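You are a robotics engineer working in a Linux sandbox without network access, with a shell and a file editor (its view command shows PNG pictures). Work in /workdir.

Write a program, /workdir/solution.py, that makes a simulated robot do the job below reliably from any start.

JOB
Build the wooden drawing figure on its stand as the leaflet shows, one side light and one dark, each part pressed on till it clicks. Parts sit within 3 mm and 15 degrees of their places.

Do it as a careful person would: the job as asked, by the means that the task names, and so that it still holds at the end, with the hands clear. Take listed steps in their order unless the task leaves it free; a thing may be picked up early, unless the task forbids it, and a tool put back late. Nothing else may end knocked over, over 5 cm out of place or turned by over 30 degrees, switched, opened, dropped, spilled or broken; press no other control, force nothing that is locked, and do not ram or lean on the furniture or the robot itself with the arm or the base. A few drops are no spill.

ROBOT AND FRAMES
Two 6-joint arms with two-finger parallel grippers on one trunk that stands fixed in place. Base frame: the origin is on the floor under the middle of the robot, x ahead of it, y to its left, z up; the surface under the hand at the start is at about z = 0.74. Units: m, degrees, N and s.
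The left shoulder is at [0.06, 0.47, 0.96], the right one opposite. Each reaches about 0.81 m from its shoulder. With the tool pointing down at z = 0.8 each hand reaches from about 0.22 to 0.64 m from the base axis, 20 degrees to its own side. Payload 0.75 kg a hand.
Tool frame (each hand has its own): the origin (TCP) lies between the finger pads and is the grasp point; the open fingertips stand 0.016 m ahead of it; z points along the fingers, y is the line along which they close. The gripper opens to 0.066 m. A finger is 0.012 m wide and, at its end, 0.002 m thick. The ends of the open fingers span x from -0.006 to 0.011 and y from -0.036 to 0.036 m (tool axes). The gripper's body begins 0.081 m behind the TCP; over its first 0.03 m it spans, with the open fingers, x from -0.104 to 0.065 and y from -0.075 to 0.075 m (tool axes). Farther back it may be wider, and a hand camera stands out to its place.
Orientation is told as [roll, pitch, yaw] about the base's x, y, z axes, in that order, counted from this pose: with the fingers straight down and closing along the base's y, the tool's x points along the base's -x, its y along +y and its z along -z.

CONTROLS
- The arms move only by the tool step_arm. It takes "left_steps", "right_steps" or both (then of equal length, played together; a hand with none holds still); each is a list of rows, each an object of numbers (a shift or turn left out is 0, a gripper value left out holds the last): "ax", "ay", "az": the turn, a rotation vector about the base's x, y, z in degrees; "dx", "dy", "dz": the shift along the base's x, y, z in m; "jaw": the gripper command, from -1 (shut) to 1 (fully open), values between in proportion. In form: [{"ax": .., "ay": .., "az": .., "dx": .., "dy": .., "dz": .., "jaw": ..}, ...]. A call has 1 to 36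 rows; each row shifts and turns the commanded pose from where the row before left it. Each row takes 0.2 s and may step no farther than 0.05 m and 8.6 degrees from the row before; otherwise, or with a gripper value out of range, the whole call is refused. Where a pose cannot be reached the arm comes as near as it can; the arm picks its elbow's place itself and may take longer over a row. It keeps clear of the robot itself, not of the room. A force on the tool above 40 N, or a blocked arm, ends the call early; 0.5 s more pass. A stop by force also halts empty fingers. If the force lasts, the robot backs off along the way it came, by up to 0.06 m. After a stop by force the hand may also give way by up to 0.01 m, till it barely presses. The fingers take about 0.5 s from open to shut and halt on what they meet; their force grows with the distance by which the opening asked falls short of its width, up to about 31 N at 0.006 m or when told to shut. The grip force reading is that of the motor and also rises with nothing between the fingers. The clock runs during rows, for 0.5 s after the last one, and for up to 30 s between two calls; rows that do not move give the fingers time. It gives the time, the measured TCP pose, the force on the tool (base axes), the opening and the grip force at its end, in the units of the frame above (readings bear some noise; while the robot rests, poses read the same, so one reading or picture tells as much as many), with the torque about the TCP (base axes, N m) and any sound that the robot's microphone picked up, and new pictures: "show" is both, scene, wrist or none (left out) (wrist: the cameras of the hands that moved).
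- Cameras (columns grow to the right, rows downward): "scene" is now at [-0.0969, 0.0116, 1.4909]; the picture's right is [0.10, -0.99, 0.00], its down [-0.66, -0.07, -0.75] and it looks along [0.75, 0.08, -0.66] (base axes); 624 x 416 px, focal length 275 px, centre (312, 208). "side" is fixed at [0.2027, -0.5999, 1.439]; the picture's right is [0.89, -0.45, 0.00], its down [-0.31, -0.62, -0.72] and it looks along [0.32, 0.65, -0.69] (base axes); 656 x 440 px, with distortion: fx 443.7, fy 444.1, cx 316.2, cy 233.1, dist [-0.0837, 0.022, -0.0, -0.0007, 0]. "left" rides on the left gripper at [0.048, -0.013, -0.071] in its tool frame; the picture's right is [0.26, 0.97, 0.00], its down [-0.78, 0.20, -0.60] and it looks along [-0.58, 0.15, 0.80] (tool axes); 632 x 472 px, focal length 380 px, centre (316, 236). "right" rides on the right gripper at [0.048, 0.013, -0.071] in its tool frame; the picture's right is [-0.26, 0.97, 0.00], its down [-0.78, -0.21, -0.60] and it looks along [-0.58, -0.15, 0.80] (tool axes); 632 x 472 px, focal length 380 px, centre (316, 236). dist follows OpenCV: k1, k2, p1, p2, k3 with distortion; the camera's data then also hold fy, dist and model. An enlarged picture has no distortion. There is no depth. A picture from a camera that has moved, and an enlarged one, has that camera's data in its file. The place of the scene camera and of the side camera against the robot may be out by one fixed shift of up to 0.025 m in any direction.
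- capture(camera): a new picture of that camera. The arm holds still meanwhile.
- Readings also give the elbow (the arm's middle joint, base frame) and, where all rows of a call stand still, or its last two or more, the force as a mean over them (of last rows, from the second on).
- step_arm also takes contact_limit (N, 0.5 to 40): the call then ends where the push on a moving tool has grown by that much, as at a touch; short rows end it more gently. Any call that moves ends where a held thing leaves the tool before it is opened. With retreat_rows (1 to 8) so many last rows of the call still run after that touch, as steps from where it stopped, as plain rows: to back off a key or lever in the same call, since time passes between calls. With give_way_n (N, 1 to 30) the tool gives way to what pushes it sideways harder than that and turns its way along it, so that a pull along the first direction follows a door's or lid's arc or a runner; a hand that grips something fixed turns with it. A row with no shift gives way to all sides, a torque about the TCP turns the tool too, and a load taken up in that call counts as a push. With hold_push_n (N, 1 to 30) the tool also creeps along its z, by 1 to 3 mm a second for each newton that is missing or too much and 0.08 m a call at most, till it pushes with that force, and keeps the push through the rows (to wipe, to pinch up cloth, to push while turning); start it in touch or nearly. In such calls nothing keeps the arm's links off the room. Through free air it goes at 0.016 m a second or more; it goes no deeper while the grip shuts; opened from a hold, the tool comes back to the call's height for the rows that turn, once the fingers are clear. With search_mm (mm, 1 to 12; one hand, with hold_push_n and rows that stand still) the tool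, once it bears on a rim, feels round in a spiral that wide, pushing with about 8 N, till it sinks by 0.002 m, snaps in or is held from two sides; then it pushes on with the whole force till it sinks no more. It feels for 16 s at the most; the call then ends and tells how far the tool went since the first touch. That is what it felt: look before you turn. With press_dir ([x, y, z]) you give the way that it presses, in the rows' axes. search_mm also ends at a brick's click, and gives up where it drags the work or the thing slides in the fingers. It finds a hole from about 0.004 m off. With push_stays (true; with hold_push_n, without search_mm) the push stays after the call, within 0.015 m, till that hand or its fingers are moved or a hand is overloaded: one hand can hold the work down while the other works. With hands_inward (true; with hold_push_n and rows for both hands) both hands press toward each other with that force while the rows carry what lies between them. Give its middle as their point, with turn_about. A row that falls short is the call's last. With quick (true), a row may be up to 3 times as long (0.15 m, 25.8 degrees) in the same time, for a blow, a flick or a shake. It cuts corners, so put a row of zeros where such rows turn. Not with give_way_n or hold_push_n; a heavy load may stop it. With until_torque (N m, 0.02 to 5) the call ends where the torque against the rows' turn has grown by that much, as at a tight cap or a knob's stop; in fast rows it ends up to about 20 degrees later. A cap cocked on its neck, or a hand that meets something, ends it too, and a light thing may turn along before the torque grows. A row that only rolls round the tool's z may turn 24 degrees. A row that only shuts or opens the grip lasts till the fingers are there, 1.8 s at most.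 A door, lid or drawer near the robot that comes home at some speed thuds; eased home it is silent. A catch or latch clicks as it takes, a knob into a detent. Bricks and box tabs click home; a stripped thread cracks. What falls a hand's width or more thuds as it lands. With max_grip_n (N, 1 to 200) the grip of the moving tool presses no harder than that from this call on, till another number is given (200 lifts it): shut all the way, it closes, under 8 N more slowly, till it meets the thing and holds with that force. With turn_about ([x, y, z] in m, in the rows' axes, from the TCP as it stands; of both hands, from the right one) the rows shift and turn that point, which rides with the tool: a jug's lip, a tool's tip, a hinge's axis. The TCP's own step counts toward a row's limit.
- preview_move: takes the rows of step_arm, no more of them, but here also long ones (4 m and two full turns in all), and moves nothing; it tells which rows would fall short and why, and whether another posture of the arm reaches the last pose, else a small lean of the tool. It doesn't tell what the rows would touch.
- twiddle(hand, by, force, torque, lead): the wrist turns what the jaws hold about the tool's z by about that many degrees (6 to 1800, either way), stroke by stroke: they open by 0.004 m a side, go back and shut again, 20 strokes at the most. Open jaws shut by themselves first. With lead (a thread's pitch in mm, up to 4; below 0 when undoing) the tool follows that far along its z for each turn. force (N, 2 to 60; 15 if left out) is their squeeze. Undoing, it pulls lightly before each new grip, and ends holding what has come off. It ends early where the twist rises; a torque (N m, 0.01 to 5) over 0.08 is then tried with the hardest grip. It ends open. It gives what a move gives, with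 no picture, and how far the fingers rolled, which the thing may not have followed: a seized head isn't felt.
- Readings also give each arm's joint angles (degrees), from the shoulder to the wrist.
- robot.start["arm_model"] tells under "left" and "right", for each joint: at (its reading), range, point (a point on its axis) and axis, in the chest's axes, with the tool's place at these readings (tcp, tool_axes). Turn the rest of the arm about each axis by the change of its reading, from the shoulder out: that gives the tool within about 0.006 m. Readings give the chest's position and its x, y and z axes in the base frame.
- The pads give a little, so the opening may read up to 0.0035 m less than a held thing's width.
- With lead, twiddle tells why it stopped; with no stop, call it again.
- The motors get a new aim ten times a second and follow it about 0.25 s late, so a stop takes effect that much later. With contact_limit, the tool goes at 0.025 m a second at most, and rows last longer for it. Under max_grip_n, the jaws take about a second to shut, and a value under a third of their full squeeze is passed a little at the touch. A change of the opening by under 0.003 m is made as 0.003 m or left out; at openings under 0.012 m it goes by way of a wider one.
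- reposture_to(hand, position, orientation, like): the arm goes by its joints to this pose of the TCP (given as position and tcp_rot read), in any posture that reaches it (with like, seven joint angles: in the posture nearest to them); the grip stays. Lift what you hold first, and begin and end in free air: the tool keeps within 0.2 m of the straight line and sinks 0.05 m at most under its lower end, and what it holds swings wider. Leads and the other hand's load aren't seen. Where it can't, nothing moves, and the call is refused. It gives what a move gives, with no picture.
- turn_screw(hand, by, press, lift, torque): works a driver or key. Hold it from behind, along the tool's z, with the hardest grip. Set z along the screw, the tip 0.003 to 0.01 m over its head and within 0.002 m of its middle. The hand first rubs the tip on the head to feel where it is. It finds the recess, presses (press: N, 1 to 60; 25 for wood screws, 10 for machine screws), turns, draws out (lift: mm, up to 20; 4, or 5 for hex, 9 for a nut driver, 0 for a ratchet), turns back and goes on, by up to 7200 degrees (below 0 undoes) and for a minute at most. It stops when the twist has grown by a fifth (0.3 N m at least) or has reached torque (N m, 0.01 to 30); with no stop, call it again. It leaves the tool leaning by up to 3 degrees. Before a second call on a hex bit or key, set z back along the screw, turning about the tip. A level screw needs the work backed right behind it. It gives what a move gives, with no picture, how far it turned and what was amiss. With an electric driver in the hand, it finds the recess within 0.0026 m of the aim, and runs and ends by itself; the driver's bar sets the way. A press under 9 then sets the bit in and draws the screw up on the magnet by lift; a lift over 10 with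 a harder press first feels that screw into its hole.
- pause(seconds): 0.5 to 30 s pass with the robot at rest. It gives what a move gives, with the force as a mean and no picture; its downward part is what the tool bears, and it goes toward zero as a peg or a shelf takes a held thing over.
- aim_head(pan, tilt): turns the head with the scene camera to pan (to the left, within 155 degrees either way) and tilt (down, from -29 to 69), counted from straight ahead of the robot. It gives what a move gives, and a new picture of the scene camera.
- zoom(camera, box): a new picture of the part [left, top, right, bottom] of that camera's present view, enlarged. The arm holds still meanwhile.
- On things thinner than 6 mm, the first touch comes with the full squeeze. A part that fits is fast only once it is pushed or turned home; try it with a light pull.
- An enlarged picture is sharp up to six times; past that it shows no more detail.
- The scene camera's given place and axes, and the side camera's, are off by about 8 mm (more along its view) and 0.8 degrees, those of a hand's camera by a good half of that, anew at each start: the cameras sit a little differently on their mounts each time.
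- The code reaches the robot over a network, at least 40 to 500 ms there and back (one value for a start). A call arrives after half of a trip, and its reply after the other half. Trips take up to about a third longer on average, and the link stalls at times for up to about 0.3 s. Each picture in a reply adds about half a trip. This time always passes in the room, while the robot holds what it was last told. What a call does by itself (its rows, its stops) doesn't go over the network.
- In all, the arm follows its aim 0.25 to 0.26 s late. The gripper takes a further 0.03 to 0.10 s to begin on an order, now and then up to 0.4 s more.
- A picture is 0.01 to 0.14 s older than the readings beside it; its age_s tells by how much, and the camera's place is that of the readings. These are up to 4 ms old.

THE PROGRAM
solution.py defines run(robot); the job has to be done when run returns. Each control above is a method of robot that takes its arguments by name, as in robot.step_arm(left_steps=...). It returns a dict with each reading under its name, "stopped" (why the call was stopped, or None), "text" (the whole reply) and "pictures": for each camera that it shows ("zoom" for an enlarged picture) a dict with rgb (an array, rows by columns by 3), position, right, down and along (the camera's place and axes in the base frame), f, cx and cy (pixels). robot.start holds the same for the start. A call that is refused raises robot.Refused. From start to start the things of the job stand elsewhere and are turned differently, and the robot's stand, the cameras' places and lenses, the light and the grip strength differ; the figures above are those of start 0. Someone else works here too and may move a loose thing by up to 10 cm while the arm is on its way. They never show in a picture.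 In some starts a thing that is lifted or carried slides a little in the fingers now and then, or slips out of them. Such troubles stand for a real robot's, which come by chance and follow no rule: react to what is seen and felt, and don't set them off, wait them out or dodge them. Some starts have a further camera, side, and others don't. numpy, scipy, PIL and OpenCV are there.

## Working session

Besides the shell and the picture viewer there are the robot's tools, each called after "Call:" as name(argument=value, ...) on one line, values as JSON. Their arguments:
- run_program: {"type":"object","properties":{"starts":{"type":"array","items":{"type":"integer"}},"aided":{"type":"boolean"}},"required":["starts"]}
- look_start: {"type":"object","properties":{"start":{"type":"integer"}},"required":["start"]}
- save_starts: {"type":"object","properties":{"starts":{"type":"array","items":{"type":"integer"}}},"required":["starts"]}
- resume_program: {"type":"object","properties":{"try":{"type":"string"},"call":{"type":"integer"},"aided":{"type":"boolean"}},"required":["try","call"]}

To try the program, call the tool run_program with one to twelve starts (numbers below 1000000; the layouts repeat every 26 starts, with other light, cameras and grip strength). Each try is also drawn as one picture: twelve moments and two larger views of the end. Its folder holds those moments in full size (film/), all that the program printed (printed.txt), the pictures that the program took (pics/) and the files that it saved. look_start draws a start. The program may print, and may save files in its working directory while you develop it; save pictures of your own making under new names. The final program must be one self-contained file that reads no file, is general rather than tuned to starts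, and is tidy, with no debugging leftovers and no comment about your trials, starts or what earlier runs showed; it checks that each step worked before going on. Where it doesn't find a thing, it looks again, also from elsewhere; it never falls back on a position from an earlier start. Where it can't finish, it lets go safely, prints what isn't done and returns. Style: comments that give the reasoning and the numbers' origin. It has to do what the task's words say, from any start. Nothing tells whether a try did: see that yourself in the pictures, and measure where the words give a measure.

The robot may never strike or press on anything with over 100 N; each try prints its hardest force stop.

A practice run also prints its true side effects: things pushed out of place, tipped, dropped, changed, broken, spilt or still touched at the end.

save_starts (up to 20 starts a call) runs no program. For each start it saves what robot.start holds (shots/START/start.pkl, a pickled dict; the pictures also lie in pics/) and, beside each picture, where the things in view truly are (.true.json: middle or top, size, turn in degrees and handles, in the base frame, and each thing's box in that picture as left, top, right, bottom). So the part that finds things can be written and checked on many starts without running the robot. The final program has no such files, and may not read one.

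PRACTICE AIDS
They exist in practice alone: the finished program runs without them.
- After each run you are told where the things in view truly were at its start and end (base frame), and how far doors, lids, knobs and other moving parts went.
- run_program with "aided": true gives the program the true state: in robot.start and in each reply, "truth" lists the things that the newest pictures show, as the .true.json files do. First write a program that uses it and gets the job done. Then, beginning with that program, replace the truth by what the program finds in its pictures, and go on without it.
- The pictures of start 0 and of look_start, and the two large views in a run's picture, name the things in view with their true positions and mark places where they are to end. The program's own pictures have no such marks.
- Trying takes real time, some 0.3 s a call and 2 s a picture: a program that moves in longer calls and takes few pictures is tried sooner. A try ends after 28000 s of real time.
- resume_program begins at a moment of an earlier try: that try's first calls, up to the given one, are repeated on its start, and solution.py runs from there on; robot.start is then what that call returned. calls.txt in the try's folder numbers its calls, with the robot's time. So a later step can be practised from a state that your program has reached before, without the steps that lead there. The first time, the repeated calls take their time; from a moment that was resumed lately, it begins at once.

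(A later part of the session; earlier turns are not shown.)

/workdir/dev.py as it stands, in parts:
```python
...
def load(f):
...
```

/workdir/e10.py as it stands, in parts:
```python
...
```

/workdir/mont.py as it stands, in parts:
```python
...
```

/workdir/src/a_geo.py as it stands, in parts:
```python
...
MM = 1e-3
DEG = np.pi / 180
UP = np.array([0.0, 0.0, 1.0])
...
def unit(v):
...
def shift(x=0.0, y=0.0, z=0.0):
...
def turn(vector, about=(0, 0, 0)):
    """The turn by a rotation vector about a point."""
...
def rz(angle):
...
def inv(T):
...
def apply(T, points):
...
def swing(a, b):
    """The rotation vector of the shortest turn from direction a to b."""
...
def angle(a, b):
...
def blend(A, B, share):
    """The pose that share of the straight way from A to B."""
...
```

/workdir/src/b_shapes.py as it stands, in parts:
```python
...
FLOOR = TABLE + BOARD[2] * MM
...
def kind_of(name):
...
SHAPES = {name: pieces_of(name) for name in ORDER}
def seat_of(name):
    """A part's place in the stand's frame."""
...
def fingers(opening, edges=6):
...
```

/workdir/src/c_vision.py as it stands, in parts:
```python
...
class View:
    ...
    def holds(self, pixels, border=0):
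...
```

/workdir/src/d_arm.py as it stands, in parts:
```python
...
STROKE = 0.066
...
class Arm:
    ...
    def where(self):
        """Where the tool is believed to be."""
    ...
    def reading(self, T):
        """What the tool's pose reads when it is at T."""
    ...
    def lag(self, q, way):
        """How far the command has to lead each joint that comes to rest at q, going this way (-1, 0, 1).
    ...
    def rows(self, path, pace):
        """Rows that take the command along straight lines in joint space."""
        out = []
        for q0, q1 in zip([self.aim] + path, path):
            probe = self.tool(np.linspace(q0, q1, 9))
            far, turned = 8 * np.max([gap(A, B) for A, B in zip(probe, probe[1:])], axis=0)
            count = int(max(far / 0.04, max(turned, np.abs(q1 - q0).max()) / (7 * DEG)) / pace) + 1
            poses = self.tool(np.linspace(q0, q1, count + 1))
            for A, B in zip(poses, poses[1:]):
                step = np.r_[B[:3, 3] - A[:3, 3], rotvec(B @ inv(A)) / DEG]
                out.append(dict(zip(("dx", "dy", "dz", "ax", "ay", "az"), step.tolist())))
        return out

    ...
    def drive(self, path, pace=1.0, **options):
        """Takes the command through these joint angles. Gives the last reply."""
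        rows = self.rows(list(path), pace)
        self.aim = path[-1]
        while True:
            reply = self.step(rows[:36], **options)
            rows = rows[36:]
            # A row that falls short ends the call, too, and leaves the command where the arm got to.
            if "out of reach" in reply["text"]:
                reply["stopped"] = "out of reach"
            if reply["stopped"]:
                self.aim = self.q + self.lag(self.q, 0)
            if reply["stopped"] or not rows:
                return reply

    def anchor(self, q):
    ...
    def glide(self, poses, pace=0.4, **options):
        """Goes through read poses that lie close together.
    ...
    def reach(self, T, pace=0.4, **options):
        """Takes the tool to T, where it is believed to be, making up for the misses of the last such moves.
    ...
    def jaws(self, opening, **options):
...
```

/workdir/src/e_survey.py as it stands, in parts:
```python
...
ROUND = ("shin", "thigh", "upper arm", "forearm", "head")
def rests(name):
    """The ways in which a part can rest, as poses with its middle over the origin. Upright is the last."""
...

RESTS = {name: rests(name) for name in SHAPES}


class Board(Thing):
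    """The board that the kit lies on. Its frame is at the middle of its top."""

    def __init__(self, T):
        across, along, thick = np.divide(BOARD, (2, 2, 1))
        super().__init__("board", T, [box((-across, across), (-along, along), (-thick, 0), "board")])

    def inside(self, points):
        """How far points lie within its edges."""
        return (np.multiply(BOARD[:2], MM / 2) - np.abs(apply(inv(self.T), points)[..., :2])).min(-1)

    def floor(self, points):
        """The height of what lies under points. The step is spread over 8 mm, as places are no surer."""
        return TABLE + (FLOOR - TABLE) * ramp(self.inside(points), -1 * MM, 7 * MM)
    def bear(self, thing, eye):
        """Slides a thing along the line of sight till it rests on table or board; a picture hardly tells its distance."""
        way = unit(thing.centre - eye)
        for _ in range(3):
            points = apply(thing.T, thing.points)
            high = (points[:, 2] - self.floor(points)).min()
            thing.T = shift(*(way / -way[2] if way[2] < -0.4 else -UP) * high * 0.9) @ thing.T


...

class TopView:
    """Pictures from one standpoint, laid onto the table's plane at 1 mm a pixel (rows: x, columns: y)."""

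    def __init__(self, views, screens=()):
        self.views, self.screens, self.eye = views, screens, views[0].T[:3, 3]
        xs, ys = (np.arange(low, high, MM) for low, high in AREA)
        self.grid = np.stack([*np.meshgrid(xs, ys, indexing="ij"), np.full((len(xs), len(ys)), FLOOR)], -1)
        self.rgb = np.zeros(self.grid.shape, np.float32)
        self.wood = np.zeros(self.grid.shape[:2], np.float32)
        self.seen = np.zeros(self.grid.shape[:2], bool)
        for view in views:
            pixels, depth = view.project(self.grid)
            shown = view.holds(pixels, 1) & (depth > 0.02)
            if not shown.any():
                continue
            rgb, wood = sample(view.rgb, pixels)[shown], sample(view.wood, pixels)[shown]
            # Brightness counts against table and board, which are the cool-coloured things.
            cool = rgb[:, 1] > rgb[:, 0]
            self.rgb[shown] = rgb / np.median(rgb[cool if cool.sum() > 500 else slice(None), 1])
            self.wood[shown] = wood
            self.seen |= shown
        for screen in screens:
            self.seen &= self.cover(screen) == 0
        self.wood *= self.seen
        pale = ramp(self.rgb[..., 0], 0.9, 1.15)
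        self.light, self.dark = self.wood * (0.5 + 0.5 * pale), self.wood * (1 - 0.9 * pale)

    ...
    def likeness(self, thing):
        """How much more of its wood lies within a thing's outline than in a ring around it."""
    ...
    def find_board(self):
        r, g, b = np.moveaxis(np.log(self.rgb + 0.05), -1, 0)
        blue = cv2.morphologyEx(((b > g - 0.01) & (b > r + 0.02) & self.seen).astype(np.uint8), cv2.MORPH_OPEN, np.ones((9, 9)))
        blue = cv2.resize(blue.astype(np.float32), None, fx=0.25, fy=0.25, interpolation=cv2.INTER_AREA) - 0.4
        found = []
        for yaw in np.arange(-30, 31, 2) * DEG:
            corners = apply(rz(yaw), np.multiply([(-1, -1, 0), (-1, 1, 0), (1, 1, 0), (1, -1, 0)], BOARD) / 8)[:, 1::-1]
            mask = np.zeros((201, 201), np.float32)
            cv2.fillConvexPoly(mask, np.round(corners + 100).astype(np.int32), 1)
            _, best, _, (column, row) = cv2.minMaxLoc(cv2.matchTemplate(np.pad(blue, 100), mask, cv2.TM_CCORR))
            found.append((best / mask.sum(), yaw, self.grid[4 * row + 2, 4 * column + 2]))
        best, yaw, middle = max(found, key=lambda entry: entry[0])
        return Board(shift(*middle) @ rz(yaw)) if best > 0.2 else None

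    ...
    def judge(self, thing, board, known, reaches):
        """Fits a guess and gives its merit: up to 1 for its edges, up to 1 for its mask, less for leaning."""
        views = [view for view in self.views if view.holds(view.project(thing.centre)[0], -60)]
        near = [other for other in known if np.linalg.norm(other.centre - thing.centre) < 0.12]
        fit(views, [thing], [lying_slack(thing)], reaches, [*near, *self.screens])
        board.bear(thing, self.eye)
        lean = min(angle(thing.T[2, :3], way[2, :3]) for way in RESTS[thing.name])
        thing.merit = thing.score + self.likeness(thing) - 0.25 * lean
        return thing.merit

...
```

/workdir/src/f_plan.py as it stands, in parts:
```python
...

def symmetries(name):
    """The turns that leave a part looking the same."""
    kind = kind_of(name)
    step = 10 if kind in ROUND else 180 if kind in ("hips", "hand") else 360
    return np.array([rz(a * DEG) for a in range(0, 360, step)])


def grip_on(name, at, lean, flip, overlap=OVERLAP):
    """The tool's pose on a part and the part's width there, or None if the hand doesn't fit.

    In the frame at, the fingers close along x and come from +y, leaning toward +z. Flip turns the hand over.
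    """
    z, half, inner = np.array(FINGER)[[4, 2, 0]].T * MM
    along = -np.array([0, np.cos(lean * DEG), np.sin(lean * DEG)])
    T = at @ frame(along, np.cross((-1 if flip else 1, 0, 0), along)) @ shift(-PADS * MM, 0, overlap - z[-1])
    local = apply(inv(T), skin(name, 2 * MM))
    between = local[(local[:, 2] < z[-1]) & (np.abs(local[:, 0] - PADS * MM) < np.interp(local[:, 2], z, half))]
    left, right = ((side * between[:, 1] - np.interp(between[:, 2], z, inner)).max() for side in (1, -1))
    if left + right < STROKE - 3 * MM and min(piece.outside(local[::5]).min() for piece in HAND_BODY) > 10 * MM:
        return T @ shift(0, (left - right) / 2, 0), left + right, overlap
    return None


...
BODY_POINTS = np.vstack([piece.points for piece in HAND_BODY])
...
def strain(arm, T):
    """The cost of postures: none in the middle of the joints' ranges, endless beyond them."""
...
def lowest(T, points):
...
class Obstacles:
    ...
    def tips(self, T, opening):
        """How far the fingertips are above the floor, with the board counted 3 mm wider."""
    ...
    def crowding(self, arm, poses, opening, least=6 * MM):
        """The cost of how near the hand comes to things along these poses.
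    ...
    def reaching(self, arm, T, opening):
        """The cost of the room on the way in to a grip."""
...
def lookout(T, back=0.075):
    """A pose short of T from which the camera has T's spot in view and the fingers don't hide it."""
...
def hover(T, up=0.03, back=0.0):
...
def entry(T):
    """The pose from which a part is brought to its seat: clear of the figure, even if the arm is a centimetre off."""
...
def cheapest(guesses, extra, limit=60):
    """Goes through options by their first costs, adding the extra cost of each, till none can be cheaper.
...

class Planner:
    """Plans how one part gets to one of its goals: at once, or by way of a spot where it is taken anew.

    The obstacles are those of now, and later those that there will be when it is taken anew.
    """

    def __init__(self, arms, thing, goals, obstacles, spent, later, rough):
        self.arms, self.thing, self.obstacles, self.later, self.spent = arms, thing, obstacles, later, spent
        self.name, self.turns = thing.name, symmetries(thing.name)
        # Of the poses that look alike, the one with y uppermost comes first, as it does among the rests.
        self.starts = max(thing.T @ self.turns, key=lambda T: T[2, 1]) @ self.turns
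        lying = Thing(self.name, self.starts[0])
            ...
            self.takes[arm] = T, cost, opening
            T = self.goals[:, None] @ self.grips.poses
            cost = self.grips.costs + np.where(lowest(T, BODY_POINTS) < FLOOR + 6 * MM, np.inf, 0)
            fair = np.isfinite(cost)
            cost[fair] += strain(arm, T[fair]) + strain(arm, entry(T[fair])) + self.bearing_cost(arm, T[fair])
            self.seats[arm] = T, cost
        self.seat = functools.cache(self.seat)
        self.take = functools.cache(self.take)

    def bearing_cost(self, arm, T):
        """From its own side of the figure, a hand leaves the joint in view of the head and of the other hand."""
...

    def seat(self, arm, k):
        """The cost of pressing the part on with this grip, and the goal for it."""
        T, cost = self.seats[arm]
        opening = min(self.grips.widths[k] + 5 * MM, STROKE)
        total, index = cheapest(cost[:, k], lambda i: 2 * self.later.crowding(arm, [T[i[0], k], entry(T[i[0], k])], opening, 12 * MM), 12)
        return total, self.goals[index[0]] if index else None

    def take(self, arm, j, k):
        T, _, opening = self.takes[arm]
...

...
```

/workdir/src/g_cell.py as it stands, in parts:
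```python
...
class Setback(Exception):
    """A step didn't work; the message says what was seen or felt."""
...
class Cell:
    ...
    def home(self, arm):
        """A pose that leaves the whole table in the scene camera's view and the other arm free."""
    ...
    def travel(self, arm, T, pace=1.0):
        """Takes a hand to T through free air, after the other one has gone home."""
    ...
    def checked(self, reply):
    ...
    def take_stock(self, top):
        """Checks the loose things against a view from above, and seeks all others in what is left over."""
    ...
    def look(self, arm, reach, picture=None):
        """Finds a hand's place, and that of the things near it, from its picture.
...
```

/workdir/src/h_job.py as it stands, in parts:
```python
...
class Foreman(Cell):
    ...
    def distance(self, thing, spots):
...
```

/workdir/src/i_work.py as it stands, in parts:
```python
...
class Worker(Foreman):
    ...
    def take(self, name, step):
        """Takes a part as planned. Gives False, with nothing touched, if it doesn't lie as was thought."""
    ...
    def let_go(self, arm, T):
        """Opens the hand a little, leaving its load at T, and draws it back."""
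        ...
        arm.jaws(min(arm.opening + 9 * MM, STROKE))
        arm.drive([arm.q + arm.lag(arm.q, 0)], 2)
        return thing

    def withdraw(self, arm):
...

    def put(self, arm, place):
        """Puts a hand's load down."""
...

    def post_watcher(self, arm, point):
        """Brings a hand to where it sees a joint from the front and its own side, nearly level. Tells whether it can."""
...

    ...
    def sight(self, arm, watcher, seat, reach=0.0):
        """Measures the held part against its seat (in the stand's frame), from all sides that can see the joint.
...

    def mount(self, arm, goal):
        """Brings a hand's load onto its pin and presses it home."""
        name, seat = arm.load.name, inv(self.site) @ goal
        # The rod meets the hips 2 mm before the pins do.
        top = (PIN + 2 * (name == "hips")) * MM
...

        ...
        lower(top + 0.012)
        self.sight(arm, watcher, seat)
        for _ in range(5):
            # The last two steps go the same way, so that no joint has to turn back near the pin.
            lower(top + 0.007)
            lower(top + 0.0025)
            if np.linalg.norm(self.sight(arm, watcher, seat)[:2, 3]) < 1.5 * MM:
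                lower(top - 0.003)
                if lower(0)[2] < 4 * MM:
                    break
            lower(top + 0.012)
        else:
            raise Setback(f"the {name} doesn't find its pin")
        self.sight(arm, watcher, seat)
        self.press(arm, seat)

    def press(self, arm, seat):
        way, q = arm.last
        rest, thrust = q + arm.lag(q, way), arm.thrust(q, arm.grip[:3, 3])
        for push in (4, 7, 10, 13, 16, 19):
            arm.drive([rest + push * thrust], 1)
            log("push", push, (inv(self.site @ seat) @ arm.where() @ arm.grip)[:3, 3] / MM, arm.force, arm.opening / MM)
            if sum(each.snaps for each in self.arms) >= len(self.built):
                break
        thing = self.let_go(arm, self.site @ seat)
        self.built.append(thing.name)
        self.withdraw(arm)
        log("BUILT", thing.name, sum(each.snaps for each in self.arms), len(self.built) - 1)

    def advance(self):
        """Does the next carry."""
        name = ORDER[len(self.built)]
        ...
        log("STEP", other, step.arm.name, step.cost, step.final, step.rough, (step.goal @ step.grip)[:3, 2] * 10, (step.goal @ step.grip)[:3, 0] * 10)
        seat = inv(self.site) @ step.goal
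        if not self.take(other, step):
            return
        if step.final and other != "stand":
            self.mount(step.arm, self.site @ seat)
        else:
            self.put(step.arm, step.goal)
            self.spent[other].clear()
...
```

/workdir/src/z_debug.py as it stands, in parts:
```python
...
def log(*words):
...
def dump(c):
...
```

View /workdir/v/a.png

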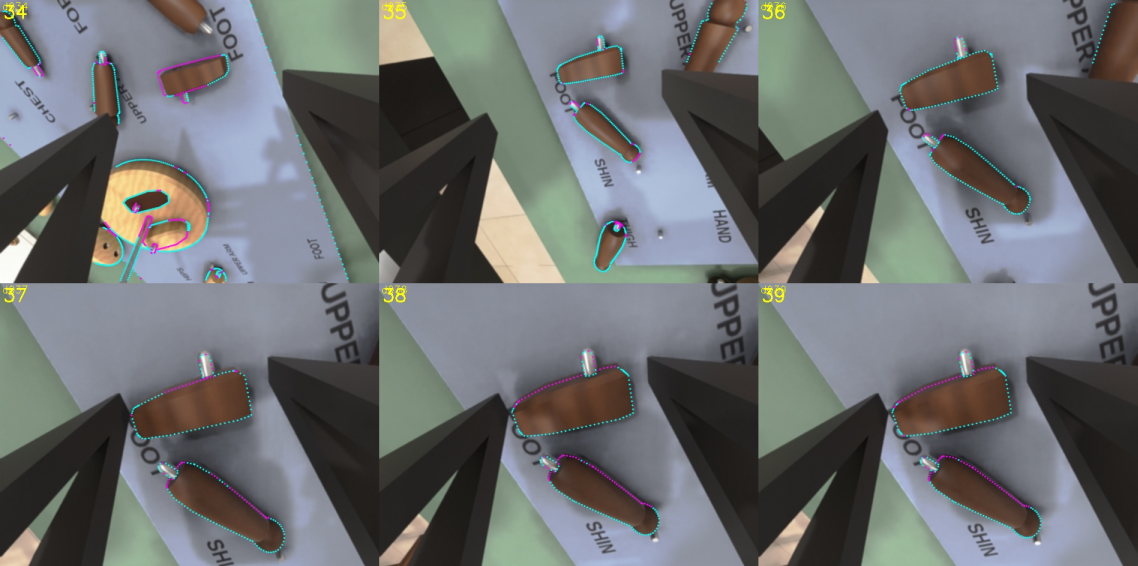

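```bash
cd /workdir && python3 - <<'EOF'
def sub(path, old, new, count=1):
    s=open(path).read(); assert old in s, (path, old); open(path,'w').write(s.replace(old,new,count))
e='src/e_survey.py'
sub(e,"""            # Brightness counts against table and board, which are the cool-coloured things.
            cool = rgb[:, 1] > rgb[:, 0]
            self.rgb[shown] = rgb / np.median(rgb[cool if cool.sum() > 500 else slice(None), 1])
""","""            self.rgb[shown] = rgb / neutral(rgb)
""")
sub(e,"""class TopView:""",'''def neutral(rgb):
    """The colour that grey would have among these pixels, at the brightness of table and board.

    Against green, the table's red and blue are -0.12 and -0.15 (log), the board's -0.02 and 0.07.
    """
    tints = np.log((rgb + 8) / (rgb[:, 1:2] + 8))
    cast = tints - np.where(tints[:, 2:] > -0.04, (-0.02, 0, 0.07), (-0.12, 0, -0.15))
    plain = np.abs(cast).max(1) < 0.11
    if plain.sum() < 500:
        return np.median(rgb[:, 1])
    return np.median(rgb[plain, 1]) * np.exp(np.median(cast[plain], 0))


class TopView:''')
sub(e,"((b > g - 0.01) & (b > r + 0.02) & self.seen)","((b > g - 0.03) & (b > r + 0.02) & self.seen)")
sub(e,"""RESTS = {name: rests(name) for name in SHAPES}
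""",'''RESTS = {name: rests(name) for name in SHAPES}


@functools.cache
def symmetries(name):
    """The turns that leave a part looking the same."""
    kind = kind_of(name)
    step = 10 if kind in ROUND else 180 if kind in ("hips", "hand") else 360
    return np.array([rz(a * DEG) for a in range(0, 360, step)])


def lean(thing):
    """The turn (a rotation vector) that would lay a thing as it rests on a flat floor."""
    ups = (np.array(RESTS[thing.name])[:, None] @ symmetries(thing.name))[..., 2, :3].reshape(-1, 3)
    return swing(thing.T[:3, :3] @ ups[(ups @ thing.T[2, :3]).argmax()], UP)
''')
sub(e,'''        """Slides a thing along the line of sight till it rests on table or board; a picture hardly tells its distance."""
''','''        """Slides a thing along the line of sight till it rests on table or board.

        A picture hardly tells its distance, nor a lean of a few degrees.
        """
        if np.linalg.norm(lean(thing)) < 6 * DEG:
            thing.T = turn(lean(thing), thing.centre) @ thing.T
''')
sub(e,"""        lean = min(angle(thing.T[2, :3], way[2, :3]) for way in RESTS[thing.name])
        thing.merit = thing.score + self.likeness(thing) - 0.25 * lean
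""","""        thing.merit = thing.score + self.likeness(thing) - 0.25 * np.linalg.norm(lean(thing))
""")
f='src/f_plan.py'
s=open(f).read(); a=s.index('def symmetries'); b=s.index('def grip_on'); open(f,'w').write(s[:a]+s[b:])
sub(f,"""            T = self.goals[:, None] @ self.grips.poses
            cost = self.grips.costs + np.where(lowest(T, BODY_POINTS) < FLOOR + 6 * MM, np.inf, 0)
            fair = np.isfinite(cost)
            cost[fair] += strain(arm, T[fair]) + strain(arm, entry(T[fair])) + self.bearing_cost(arm, T[fair])
            self.seats[arm] = T, cost
""","""            T = self.goals[:, None] @ self.grips.poses
            self.seats[arm] = T, seat_costs(arm, self.name, T, self.grips.costs)
""")
s=open(f).read(); a=s.index('    def bearing_cost'); b=s.index('    def take(self, arm, j, k)')
s=s[:a]+'''    def seat(self, arm, k):
        """The cost of pressing the part on with this grip, and the goal for it."""
        T, cost = self.seats[arm]
        total, index = best_seat(arm, T[:, k], cost[:, k], self.grips.widths[k], self.later, 12 * MM)
        return total, self.goals[index] if index else None

'''+s[b:]
s=s.replace('''class Planner:''','''def seat_costs(arm, name, T, holds):
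    """The first costs of pressing a part on from these tool poses, given those of the holds."""
    cost = holds + np.where(lowest(T, BODY_POINTS) < FLOOR + 6 * MM, np.inf, 0)
    fair = np.isfinite(cost)
    cost[fair] += strain(arm, T[fair]) + strain(arm, entry(T[fair]))
    if name != "stand":
        # From its own side of the figure, a hand leaves the joint in view of the head and of the other
        # hand. From the other side it would have to reach past the rod.
        side = ("light" in name) - ("dark" in name) or arm.side
        across = side * unit(T[..., :2, 2])[..., 1]
        cost += np.where(across > 0.3, np.inf, 1.5 * (1 + across) + 2 * (side != arm.side))
    return cost


def best_seat(arm, T, costs, width, obstacles, room):
    """The least cost of pressing a part on from one of these tool poses, with that much room, and its index."""
    opening = min(width + 5 * MM, STROKE)
    return cheapest(costs, lambda index: 2 * obstacles.crowding(arm, [T[index], entry(T[index])], opening, room), 12)


class Planner:''')
open(f,'w').write(s)
d='src/d_arm.py'
sub(d,"int(max(far / 0.04, max(turned, np.abs(q1 - q0).max()) / (7 * DEG)) / pace) + 1","int(max(far / 0.04, max(turned, np.abs(q1 - q0).max()) / (7 * DEG)) / pace) + 1")
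sub(d,"""        rows = self.rows(list(path), pace)
        self.aim = path[-1]
""","""        rows = self.rows(list(path), pace)
        before = self.q, self.aim
        self.aim = path[-1]
""")
sub(d,"""            if reply["stopped"] or not rows:
""","""            if reply["stopped"] or not rows:
                laglog(self, before, path, reply)
""")
i='src/i_work.py'
sub(i,"arm.drive([arm.q + arm.lag(arm.q, 0)], 2)","arm.drive([arm.q + arm.lag(arm.q, 0)], 1.2)")
s=open(i).read(); a=s.index('    def put(self'); b=s.index('    def post_watcher')
s=s[:a]+'''    def put(self, arm, place, planned):
        """Puts a hand's load down at a place. If it has turned in the fingers, the planned tool pose is kept to as needed."""
        obstacles, middle = self.obstacles(arm), apply(place, arm.load.middle)
        for share in (1, 0.7, 0.4, 0):
            T = blend(planned, place @ inv(arm.grip), share)
            T = shift(*middle - apply(T @ arm.grip, arm.load.middle)) @ T
            points = apply(T @ arm.grip, arm.load.points)
            T = hover(T, -min((points[:, 2] - self.board.floor(points)).min(), obstacles.tips(T, arm.opening)))
            if np.isfinite(strain(arm, np.array([T, lookout(T)])).sum() + obstacles.reaching(arm, T, arm.opening + 9 * MM)):
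                break
        self.travel(arm, hover(T, 0.04))
        self.look(arm, 0.02)
        self.checked(arm.reach(hover(T, 0.012)))
        self.look(arm, 0)
        self.checked(arm.reach(hover(T, -1.5 * MM), 0.2))
        log("put down", share, (arm.where() - T)[:3, 3] / MM, arm.force)
        if arm.weight:
            arm.weight = 0.0
            arm.glide([arm.reading(hover(T, -1 * MM))], 0.2)
        thing = self.let_go(arm, arm.where() @ arm.grip)
        thing.T = turn(lean(thing), thing.centre) @ thing.T
        self.board.bear(thing, thing.centre + UP)
        self.withdraw(arm)
        view, hand, _ = self.look(arm, 0.01)
        if thing.score < 0.6:
            self.take_stock(TopView([view], [hand]))

'''+s[b:]
s=s.replace("self.put(step.arm, step.goal)","self.put(step.arm, step.goal, step.goal @ step.grip)")
s=s.replace('''    def mount(self, arm, goal):
        """Brings a hand's load onto its pin and presses it home."""
        name, seat = arm.load.name, inv(self.site) @ goal
''','''    def mount(self, arm, grip):
        """Brings a hand's load onto its pin and presses it home. Grip is the hold that was planned."""
        name = arm.load.name
        seats = seat_of(name) @ symmetries(name)
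        T = self.site @ seats @ inv(arm.grip)
        index = best_seat(arm, T, seat_costs(arm, name, T, 0), arm.opening, self.obstacles(), 7 * MM)[1]
        if index is None:
            raise Setback(f"the {name} sits too far askew in the fingers")
        seat = seats[index]
        goal = self.site @ seat
''')
a=s.index('        self.sight(arm, watcher, seat)\n        self.press'); b=s.index('    def advance')
s=s[:a]+'''        self.sight(arm, watcher, seat)
        for again in range(3):
            log("tips", lowest(inv(arm.grip), np.vstack([piece.points for piece in fingers(round(arm.opening, 3))])) / MM)
            self.press(arm, seat)
            thing = self.let_go(arm, self.site @ seat)
            if self.unlatched() < 0 or again == 2:
                break
            # Left to itself the part sets itself straight on its pin, and it can be taken as was planned.
            self.checked(arm.reach(self.site @ seat @ shift(0, 0, 2 * MM) @ grip))
            arm.jaws(0)
            arm.load, arm.grip = self.things.pop(name), inv(arm.where()) @ self.site @ seat @ shift(0, 0, 1 * MM)
            self.sight(arm, watcher, seat)
        self.built.append(name)
        self.withdraw(arm)
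        log("BUILT", name, self.unlatched())

    def unlatched(self):
        """How many of the figure's joints aren't home, going by the sounds."""
        return len(self.built) - 1 - sum(arm.snaps for arm in self.arms)

    def press(self, arm, seat):
        way, q = arm.last
        rest, thrust = q + arm.lag(q, way), arm.thrust(q, arm.grip[:3, 3])
        for push in (4, 7, 10, 13, 16):
            arm.drive([rest + push * thrust], 1)
            log("push", push, (inv(self.site @ seat) @ arm.where() @ arm.grip)[:3, 3] / MM, arm.force, arm.opening / MM)
            if self.unlatched() < 0:
                break

'''+s[b:]
s=s.replace("        seat = inv(self.site) @ step.goal\n        if not self.take","        if not self.take").replace("self.mount(step.arm, self.site @ seat)","self.mount(step.arm, step.grip)")
open(i,'w').write(s)
EOF
cat >> src/z_debug.py <<'EOF'
_LAG = open('lag.pkl', 'wb')
def laglog(arm, before, path, reply):
    pickle.dump((_CALLS[0], arm.name, before[0], before[1], np.array(path), arm.q, arm.weight, reply['stopped'], sys._getframe(2).f_code.co_name, getattr(arm, 'last', None)), _LAG); _LAG.flush()
EOF
./build.sh e10.py
```

```text
(no output)
```

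Call:
run_program(starts=[4,9,8])

```text
start 4: the program ran to its end; ended at 224 s after 132 calls; force stops 0; side effects: figure stand is still touched; picture: runs/027_start4/film.png
truly, at the start (base frame, m): weighted figure stand middle [0.462, 0.07, 0.83], turned -90.0 degrees; light foot middle [0.348, 0.091, 0.758], turned -30.0 degrees; light shin middle [0.276, 0.313, 0.749], turned 112.0 degrees; light thigh middle [0.461, 0.21, 0.759], turned 131.0 degrees; dark foot middle [0.364, -0.023, 0.758], turned -10.0 degrees; dark shin middle [0.358, -0.073, 0.757], turned 19.0 degrees; dark thigh middle [0.324, -0.189, 0.759], turned 162.0 degrees; hips middle [0.562, 0.096, 0.764], turned 89.0 degrees; chest middle [0.442, -0.283, 0.755], turned 171.0 degrees; head middle [0.527, 0.29, 0.772], turned -90.0 degrees; light upper arm middle [0.587, 0.017, 0.748], turned -50.0 degrees; light forearm middle [0.412, 0.322, 0.755], turned -14.0 degrees; light hand middle [0.349, 0.346, 0.755], turned 24.0 degrees; dark upper arm middle [0.428, -0.046, 0.757], turned -46.0 degrees; dark forearm middle [0.467, -0.099, 0.755], turned -2.0 degrees; dark hand middle [0.61, 0.095, 0.746], turned 132.0 degrees
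truly, at the end (base frame, m): weighted figure stand middle [0.456, 0.064, 0.83], turned -90.0 degrees; light foot middle [0.446, 0.083, 0.781], turned -89.0 degrees; light shin middle [0.276, 0.313, 0.749], turned 112.0 degrees; light thigh middle [0.461, 0.21, 0.759], turned 131.0 degrees; dark foot middle [0.425, -0.006, 0.761], turned -178.0 degrees; dark shin middle [0.358, -0.073, 0.757], turned 19.0 degrees; dark thigh middle [0.324, -0.189, 0.759], turned 162.0 degrees; hips middle [0.562, 0.096, 0.764], turned 89.0 degrees; chest middle [0.442, -0.283, 0.755], turned 171.0 degrees; head middle [0.527, 0.29, 0.772], turned -90.0 degrees; light upper arm middle [0.587, 0.017, 0.748], turned -50.0 degrees; light forearm middle [0.412, 0.322, 0.755], turned -14.0 degrees; light hand middle [0.349, 0.346, 0.755], turned 24.0 degrees; dark upper arm middle [0.429, -0.047, 0.757], turned -49.0 degrees; dark forearm middle [0.467, -0.099, 0.755], turned -2.0 degrees; dark hand middle [0.61, 0.095, 0.746], turned 132.0 degrees
setback the dark foot is held up on its way down
light foot 1 1 132 457

start 9: the program ran to its end; ended at 295 s after 228 calls; force stops 0; side effects: figure light shin is still touched; picture: runs/027_start9/film.png
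truly, at the start (base frame, m): weighted figure stand middle [0.462, -0.03, 0.83], turned -90.0 degrees; light foot middle [0.285, 0.026, 0.749], turned 89.0 degrees; light shin middle [0.411, 0.124, 0.757], turned 6.0 degrees; light thigh middle [0.275, 0.228, 0.75], turned -178.0 degrees; dark foot middle [0.358, -0.121, 0.758], turned -168.0 degrees; dark shin middle [0.417, -0.161, 0.757], turned -87.0 degrees; dark thigh middle [0.501, -0.19, 0.759], turned -164.0 degrees; hips middle [0.473, 0.3, 0.755], turned 169.0 degrees; chest middle [0.459, -0.365, 0.755], turned -32.0 degrees; head middle [0.527, 0.19, 0.772], turned -90.0 degrees; light upper arm middle [0.555, -0.025, 0.757], turned -25.0 degrees; light forearm middle [0.478, 0.175, 0.755], turned 28.0 degrees; light hand middle [0.559, 0.232, 0.755], turned 118.0 degrees; dark upper arm middle [0.366, -0.049, 0.757], turned 86.0 degrees; dark forearm middle [0.386, -0.232, 0.755], turned 3.0 degrees; dark hand middle [0.302, -0.053, 0.746], turned 36.0 degrees
truly, at the end (base frame, m): weighted figure stand middle [0.462, -0.031, 0.83], turned -92.0 degrees; light foot middle [0.453, -0.013, 0.781], turned -88.0 degrees; light shin middle [0.464, -0.012, 0.837], turned 78.0 degrees; light thigh middle [0.275, 0.228, 0.75], turned -178.0 degrees; dark foot middle [0.452, -0.049, 0.781], turned -95.0 degrees; dark shin middle [0.417, -0.161, 0.757], turned -87.0 degrees; dark thigh middle [0.501, -0.19, 0.759], turned -164.0 degrees; hips middle [0.473, 0.3, 0.755], turned 169.0 degrees; chest middle [0.459, -0.365, 0.755], turned -32.0 degrees; head middle [0.527, 0.19, 0.772], turned -90.0 degrees; light upper arm middle [0.555, -0.026, 0.757], turned -25.0 degrees; light forearm middle [0.479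, 0.175, 0.755], turned 28.0 degrees; light hand middle [0.559, 0.232, 0.755], turned 118.0 degrees; dark upper arm middle [0.367, -0.049, 0.757], turned 86.0 degrees; dark forearm middle [0.386, -0.232, 0.755], turned 3.0 degrees; dark hand middle [0.302, -0.053, 0.746], turned 36.0 degrees
setback the light shin doesn't find its pin
dark foot 2 2 228 690

start 8: the program ran to its end; ended at 111 s after 54 calls; force stops 0; side effects: figure stand is still touched; figure light foot is still touched; picture: runs/027_start8/film.png
truly, at the start (base frame, m): weighted figure stand middle [0.462, -0.03, 0.83], turned -90.0 degrees; light foot middle [0.314, -0.187, 0.757], turned -179.0 degrees; light shin middle [0.299, 0.116, 0.751], turned -129.0 degrees; light thigh middle [0.588, 0.242, 0.755], turned 43.0 degrees; dark foot middle [0.367, -0.14, 0.761], turned -90.0 degrees; dark shin middle [0.473, -0.182, 0.757], turned -74.0 degrees; dark thigh middle [0.539, -0.12, 0.759], turned -72.0 degrees; hips middle [0.581, -0.009, 0.756], turned -107.0 degrees; chest middle [0.307, 0.021, 0.76], turned -159.0 degrees; head middle [0.527, 0.19, 0.772], turned -90.0 degrees; light upper arm middle [0.443, 0.294, 0.748], turned 34.0 degrees; light forearm middle [0.53, 0.149, 0.755], turned -23.0 degrees; light hand middle [0.29, 0.238, 0.746], turned -171.0 degrees; dark upper arm middle [0.344, -0.105, 0.757], turned -82.0 degrees; dark forearm middle [0.404, -0.186, 0.755], turned 29.0 degrees; dark hand middle [0.576, -0.197, 0.751], turned -104.0 degrees
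truly, at the end (base frame, m): weighted figure stand middle [0.462, -0.03, 0.83], turned -90.0 degrees; light foot middle [0.45, -0.018, 0.805], turned -88.0 degrees; light shin middle [0.299, 0.116, 0.751], turned -129.0 degrees; light thigh middle [0.588, 0.242, 0.755], turned 43.0 degrees; dark foot middle [0.367, -0.14, 0.761], turned -90.0 degrees; dark shin middle [0.474, -0.182, 0.757], turned -73.0 degrees; dark thigh middle [0.539, -0.12, 0.759], turned -72.0 degrees; hips middle [0.581, -0.009, 0.756], turned -108.0 degrees; chest middle [0.307, 0.021, 0.76], turned -159.0 degrees; head middle [0.527, 0.19, 0.772], turned -90.0 degrees; light upper arm middle [0.443, 0.294, 0.748], turned 34.0 degrees; light forearm middle [0.53, 0.149, 0.755], turned -22.0 degrees; light hand middle [0.29, 0.238, 0.746], turned -171.0 degrees; dark upper arm middle [0.344, -0.105, 0.757], turned -82.0 degrees; dark forearm middle [0.405, -0.186, 0.755], turned 29.0 degrees; dark hand middle [0.577, -0.197, 0.75], turned -105.0 degrees
setback the light foot is held up on its way down
stand 0 0 54 237
```

```bash
cd /workdir; grep -v "   d[0-9]" runs/027_start4/log.txt | tail -14 | cut -c1-200; echo; grep -v "   d[0-9]" runs/027_start8/log.txt | tail -12 | cut -c1-200; echo;  grep -v "   d[0-9]\|held" runs/027_start9/log.txt | tail -34 | cut -c1-170; grep "push\|BUILT\|heard\|tips -\?[0-9.]*$" runs/027_start[49]/log.txt | cut -c1-150
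```

```text
c119 414s 65p held d049 dafo:0.67 [3.0 0.7 -2.8] [-2.7 0.5 -3.3] 40.70 1
c119 414s 65p sight [19.7 2.2 37.0] [0.5 9.2 5.4] inhand [1.0 -0.0 -3.5] [-2.2 -4.7 -0.1] off [7.6 -0.2 6.2] [-0.4 -2.0 0.8] site [461.0 73.0 751.0] [-0.1 -0.1 -90.0]
c120 421s 65p lower 26.00 [1.0 -1.0 23.4] [-8.3 -10.2 4.0] [0.5 0.5 1.3]
c121 423s 65p lower 20.00 [-0.1 -0.9 20.5] [-10.6 -8.6 5.0] [0.9 0.4 1.0]
c124 430s 66p held d053 dafo:0.73 [0.5 -0.8 1.9] [-0.9 6.0 -2.0] 40.70 1
c124 430s 66p sight [1.1 -1.2 17.4] [-0.5 -7.9 6.0] inhand [0.1 0.0 -0.3] [-2.4 0.0 -1.3] off [6.5 -1.7 3.7] [-1.6 -0.2 0.4] site [461.2 73.1 750.9] [-0.0 -0.1 -89.8]
c125 438s 66p lower 15.00 [1.5 0.2 14.8] [9.7 9.2 -8.2] [0.9 1.1 1.2]
c126 440s 66p lower 10.50 [-1.0 -0.7 11.1] [-6.6 -9.3 5.9] [1.2 0.6 0.9]
c129 447s 66p held d057 dafo:0.73 [0.4 0.7 -1.4] [-2.3 0.2 -0.1] 39.60 1
c129 447s 67p sight [-0.6 -0.7 13.2] [-0.8 1.8 1.9] inhand [0.3 0.1 -0.6] [1.3 -0.5 1.1] off [7.3 -1.7 5.5] [-2.8 -1.6 -0.7] site [461.0 73.0 750.9] [-0.0 -0.1 -89.8]
c130 450s 67p lower 5.00 [-2.6 1.1 8.5] [-7.2 -9.2 5.4] [0.7 -0.6 -0.9]
c131 453s 67p lower 0.00 [-0.0 4.1 5.3] [3.1 3.1 4.4] [-1.3 -0.5 -1.5]
c132 457s 67p lower 20.00 [5.4 -1.3 6.5] [10.1 10.2 -14.7] [-0.8 1.5 1.5]
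c132 457s 67p SETBACK the dark foot is held up on its way down

c39 186s 50p miss [1.3 1.5 -2.0] [1.3 0.2 1.2] tips 1.95 [0.5 1.5 0.6]
c41 192s 50p look right d013 dash:0.39 lifo:0.64 [-5.6 8.2 0.9] [-0.4 0.6 0.6]
c41 192s 50p miss [1.8 1.7 -3.1] [0.3 0.3 -0.0] tips 2.30 [1.1 0.3 0.4]
c43 198s 51p look right d014 daha:0.32 lifo:0.62 [-5.6 8.1 1.1] [-0.6 0.5 0.9]
c43 198s 51p miss [0.4 2.0 -1.7] [-0.3 -0.1 0.0] tips 2.31 [1.4 -0.9 0.0]
c45 202s 51p closed 16.10 17.49
c47 208s 51p held d015 lifo:0.79 [2.3 -0.5 -3.8] [0.2 -1.2 1.2] 16.10 1
c50 222s 52p look left d016 he:0.92 st:0.74 lifa:0.50 hi:0.81 bo:0.55 [11.6 7.7 -3.5] [-1.2 -3.0 1.0]
c53 230s 52p held d017 lifo:0.73 [0.6 0.6 -1.3] [1.0 1.1 -1.9] 16.10 1
c53 231s 53p sight [-15.3 -18.2 47.2] [-1.4 -6.1 -0.7] inhand [-0.2 -0.1 0.4] [-0.1 -0.3 -0.1] off [-9.3 24.3 4.7] [2.5 0.9 -1.7] site [465.8 -28.3 749.6] [0.0 -0.2 -90.0]
c54 237s 53p lower 26.00 [-8.9 -8.1 28.3] [5.0 13.5 -4.0] [1.5 -1.5 -1.1]
c54 237s 53p SETBACK the light foot is held up on its way down

c177 563s 89p miss [-0.1 -0.7 -9.5] [-0.1 0.2 0.1] tips 9.56 [0.8 0.4 1.4]
c179 567s 89p look left d076 lifa:0.87 lish:0.92 [-0.6 0.7 -0.3] [3.4 -1.2 1.2]
c179 567s 89p miss [1.0 -0.0 0.6] [-0.2 0.3 0.2] tips 0.15 [0.8 -0.3 1.5]
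c181 571s 89p closed 14.90 14.93
c186 601s 91p look right d078 st:0.74 lith:0.91 liupar:0.62 lifo:0.49 dafo:0.67 [1.0 -6.3 -5.0] [1.8 0.8 -1.2]
c189 609s 92p sight [14.2 20.8 40.8] [0.5 -1.6 -1.4] inhand [-0.0 0.0 0.0] [0.1 0.0 -0.0] off [12.9 4.4 6.4] [4.4 -1.1 3.0] site [465.2 -32.5 750.7] [0.1 -0.2 -91.2]
c190 612s 92p lower 26.00 [-0.2 -1.0 27.8] [-1.0 1.8 3.1] [0.2 0.4 -0.9]
c191 614s 92p lower 20.00 [-0.6 0.2 18.5] [-7.7 4.8 4.4] [0.6 0.4 -0.1]
c194 621s 93p sight [0.7 -0.4 18.1] [0.2 -0.8 1.3] inhand [-0.0 0.0 -0.0] [0.1 0.5 -0.1] off [13.2 4.2 5.8] [2.8 -1.8 3.1] site [465.2 -32.3 750.7] [0.1 -0.2 -90.9]
c195 622s 93p lower 15.00 [-1.2 -0.8 14.3] [-9.3 5.2 4.3] [1.3 0.8 0.2]
c196 624s 93p lower 10.50 [-1.2 0.1 9.1] [-8.6 4.9 5.2] [1.5 0.8 0.9]
c199 630s 93p sight [-0.7 -0.4 9.7] [0.4 -0.0 -0.2] inhand [0.1 0.0 0.0] [0.2 -0.1 -0.1] off [13.1 3.8 6.3] [2.2 -1.4 3.1] site [465.3 -32.3 750.7] [0.1 -0.2 -90.9]
c200 632s 93p lower 5.00 [0.4 -0.4 6.2] [-9.6 6.5 6.7] [1.3 1.0 0.3]
c201 634s 93p lower 0.00 [0.8 -1.5 6.4] [-7.4 4.4 8.1] [1.1 1.5 -1.5]
c202 636s 93p lower 20.00 [-0.0 1.7 16.0] [7.7 -7.4 -8.3] [1.1 0.6 0.5]
c203 637s 93p lower 15.00 [0.5 0.4 14.5] [-9.2 6.4 3.6] [0.8 0.4 0.7]
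c204 639s 93p lower 10.50 [1.1 0.8 9.3] [-6.0 4.3 5.5] [0.3 0.0 1.3]
c207 647s 94p sight [1.4 0.8 9.5] [0.3 0.1 0.4] inhand [0.4 -0.1 -0.4] [0.4 0.3 -0.2] off [13.4 3.9 6.6] [2.1 -1.4 3.1] site [465.5 -32.3 750.8] [0.1 -0.1 -90.9]
c208 649s 94p lower 20.00 [-0.2 1.4 18.4] [8.4 -6.3 -8.3] [0.4 -0.7 1.5]
c209 651s 94p lower 15.00 [0.7 -1.3 15.4] [-8.2 7.4 4.8] [0.0 -0.1 1.3]
c210 652s 94p lower 10.50 [0.2 -1.4 12.8] [0.5 -1.4 3.7] [0.1 0.6 0.2]
c213 659s 94p sight [0.8 -1.6 12.7] [0.1 -0.6 0.1] inhand [0.0 -0.0 -0.1] [0.1 0.4 -0.2] off [13.3 3.6 6.3] [2.3 -1.5 3.1] site [465.5 -32.3 750.8] [0.1 -0.1 -90.9]
c214 661s 94p lower 20.00 [-1.1 1.7 20.2] [8.2 -7.7 -7.5] [0.5 -0.3 0.0]
c215 663s 94p lower 15.00 [-1.4 0.5 16.1] [-7.4 6.4 5.8] [1.3 -0.5 -0.5]
c216 664s 94p lower 10.50 [-0.4 -0.1 10.2] [-9.8 4.8 5.0] [1.4 -0.4 -0.4]
c219 671s 95p sight [0.2 -0.1 10.2] [0.2 -0.1 0.1] inhand [0.1 -0.0 -0.1] [0.1 0.0 -0.1] off [13.4 4.1 6.6] [2.1 -1.4 3.0] site [465.4 -32.3 750.8] [0.1 -0.1 -90.9]
c220 673s 95p lower 5.00 [0.4 -0.1 5.7] [-9.3 6.9 7.4] [1.2 -0.3 -0.7]
c221 675s 95p lower 0.00 [1.2 -1.9 6.1] [-7.6 6.2 9.0] [0.7 0.5 -1.5]
c222 677s 95p lower 20.00 [-1.3 0.4 16.8] [8.7 -7.0 -7.4] [1.3 0.2 0.1]
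c223 678s 95p lower 15.00 [-0.4 0.8 13.0] [-8.0 6.0 5.5] [1.5 -0.2 1.1]
c224 680s 95p lower 10.50 [0.9 -0.1 11.2] [-8.8 6.1 4.3] [1.1 -0.1 0.8]
c227 688s 96p sight [0.7 1.4 11.5] [3.3 0.7 0.4] inhand [0.1 -0.0 -0.1] [0.0 0.5 -0.3] off [13.3 4.2 6.4] [2.1 -1.5 3.0] site [465.4 -32.3 750.9] [0.1 -0.1 -90.9]
c228 690s 96p lower 20.00 [-0.4 -0.0 19.3] [5.6 -5.0 -1.7] [1.3 -0.1 1.1]
c228 690s 96p SETBACK the light shin doesn't find its pin
runs/027_start4/log.txt:c71 273s 54p tips 0.12
runs/027_start4/log.txt:c72 276s 54p reply step_arm None ['heard: snap']
runs/027_start4/log.txt:c72 276s 54p push 4 [0.2 -0.0 -0.3] [-6.0 4.0 11.8] 42.50
runs/027_start4/log.txt:c75 283s 54p BUILT light foot 0
runs/027_start9/log.txt:c97 358s 75p tips -2.44
runs/027_start9/log.txt:c98 361s 75p push 4 [0.1 0.3 2.6] [-8.8 8.6 12.9] 42.60
runs/027_start9/log.txt:c99 362s 75p push 7 [0.1 0.2 2.4] [-7.1 7.9 16.3] 42.60
runs/027_start9/log.txt:c100 364s 75p push 10 [0.1 0.1 2.2] [-5.0 6.5 18.9] 42.60
runs/027_start9/log.txt:c101 366s 75p push 13 [0.1 0.1 2.1] [-5.6 6.5 23.6] 42.60
runs/027_start9/log.txt:c102 368s 75p push 16 [0.1 0.2 2.0] [-6.6 7.7 26.2] 42.60
runs/027_start9/log.txt:c109 382s 76p tips 0.90
runs/027_start9/log.txt:c110 385s 76p push 4 [0.3 -0.3 0.9] [-8.5 8.4 9.4] 42.60
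runs/027_start9/log.txt:c111 386s 76p push 7 [0.9 -0.0 0.2] [-9.0 9.7 14.0] 42.60
runs/027_start9/log.txt:c112 388s 76p reply step_arm None ['heard: snap']
runs/027_start9/log.txt:c112 388s 76p push 10 [0.2 -0.1 -0.8] [-7.2 6.2 14.1] 42.60
runs/027_start9/log.txt:c115 394s 76p BUILT light foot 0
runs/027_start9/log.txt:c151 495s 81p tips 0.92
runs/027_start9/log.txt:c152 497s 81p push 4 [2.2 1.8 -0.6] [-9.1 -7.2 10.7] 42.60
runs/027_start9/log.txt:c153 499s 81p push 7 [2.1 1.9 -0.8] [-9.9 -8.1 16.2] 42.60
runs/027_start9/log.txt:c154 501s 82p push 10 [2.1 2.0 -0.8] [-4.0 -5.7 18.3] 42.60
runs/027_start9/log.txt:c155 503s 82p push 13 [2.1 2.1 -0.8] [-4.5 -5.9 22.0] 42.60
runs/027_start9/log.txt:c156 504s 82p push 16 [2.1 2.1 -0.7] [-2.1 -5.5 24.7] 42.60
runs/027_start9/log.txt:c163 520s 82p tips 1.69
runs/027_start9/log.txt:c164 523s 82p push 4 [2.1 0.3 0.6] [7.2 5.4 0.6] 42.60
runs/027_start9/log.txt:c165 525s 82p push 7 [2.0 0.6 0.1] [6.7 5.4 3.0] 42.60
runs/027_start9/log.txt:c166 527s 82p push 10 [2.1 0.4 -0.1] [3.8 4.5 4.6] 42.60
runs/027_start9/log.txt:c167 529s 82p reply step_arm None ['heard: snap']
runs/027_start9/log.txt:c167 529s 82p push 13 [2.1 0.4 -0.7] [6.0 5.5 7.8] 42.60
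runs/027_start9/log.txt:c170 536s 82p BUILT dark foot 0
```

```bash
cd /workdir && grep "^c199\|^c219" runs/027_start9/log.txt | cut -c1-100; grep "^c129" runs/027_start4/log.txt | cut -c1-100;  grep "^c53" runs/027_start8/log.txt | cut -c1-100; python3 mont.py v/a.png 3 0.75 runs/027_start9/d100.jpg runs/027_start9/d101.jpg runs/027_start9/d102.jpg runs/027_start4/d05[89].jpg runs/027_start4/d060.jpg runs/027_start8/d01[89].jpg runs/027_start8/d020.jpg
```

```text
c199 630s 93p held d087 lish:0.75 [0.0 -0.0 -0.1] [0.3 -0.1 0.3] 14.90 1
c199 630s 93p    d088 st:0.72 lifo:0.46 dafo:0.47 lish:0.72
c199 630s 93p    d089 st:0.72 lifo:0.46 dafo:0.47 lish:0.72
c199 630s 93p    d090 st:0.72 lifo:0.46 dafo:0.47 lish:0.72
c199 630s 93p sight [-0.7 -0.4 9.7] [0.4 -0.0 -0.2] inhand [0.1 0.0 0.0] [0.2 -0.1 -0.1] off [13.1 3
c219 671s 95p held d099 lish:0.75 [-0.0 0.0 0.0] [0.0 -0.1 0.1] 14.90 1
c219 671s 95p    d100 st:0.73 lifo:0.44 dafo:0.49 lish:0.72
c219 671s 95p    d101 st:0.73 lifo:0.44 dafo:0.49 lish:0.72
c219 671s 95p    d102 st:0.73 lifo:0.44 dafo:0.49 lish:0.72
c219 671s 95p sight [0.2 -0.1 10.2] [0.2 -0.1 0.1] inhand [0.1 -0.0 -0.1] [0.1 0.0 -0.1] off [13.4 4
c129 447s 66p held d057 dafo:0.73 [0.4 0.7 -1.4] [-2.3 0.2 -0.1] 39.60 1
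c129 447s 67p    d058 st:0.72 lifo:0.45 dafo:0.63
c129 447s 67p    d059 st:0.72 lifo:0.45 dafo:0.63
c129 447s 67p    d060 st:0.72 lifo:0.45 dafo:0.63
c129 447s 67p sight [-0.6 -0.7 13.2] [-0.8 1.8 1.9] inhand [0.3 0.1 -0.6] [1.3 -0.5 1.1] off [7.3 -1
c53 230s 52p held d017 lifo:0.73 [0.6 0.6 -1.3] [1.0 1.1 -1.9] 16.10 1
c53 231s 53p    d018 st:0.49 lifo:0.48
c53 231s 53p    d019 st:0.49 lifo:0.48
c53 231s 53p    d020 st:0.49 lifo:0.48
c53 231s 53p sight [-15.3 -18.2 47.2] [-1.4 -6.1 -0.7] inhand [-0.2 -0.1 0.4] [-0.1 -0.3 -0.1] off [
```

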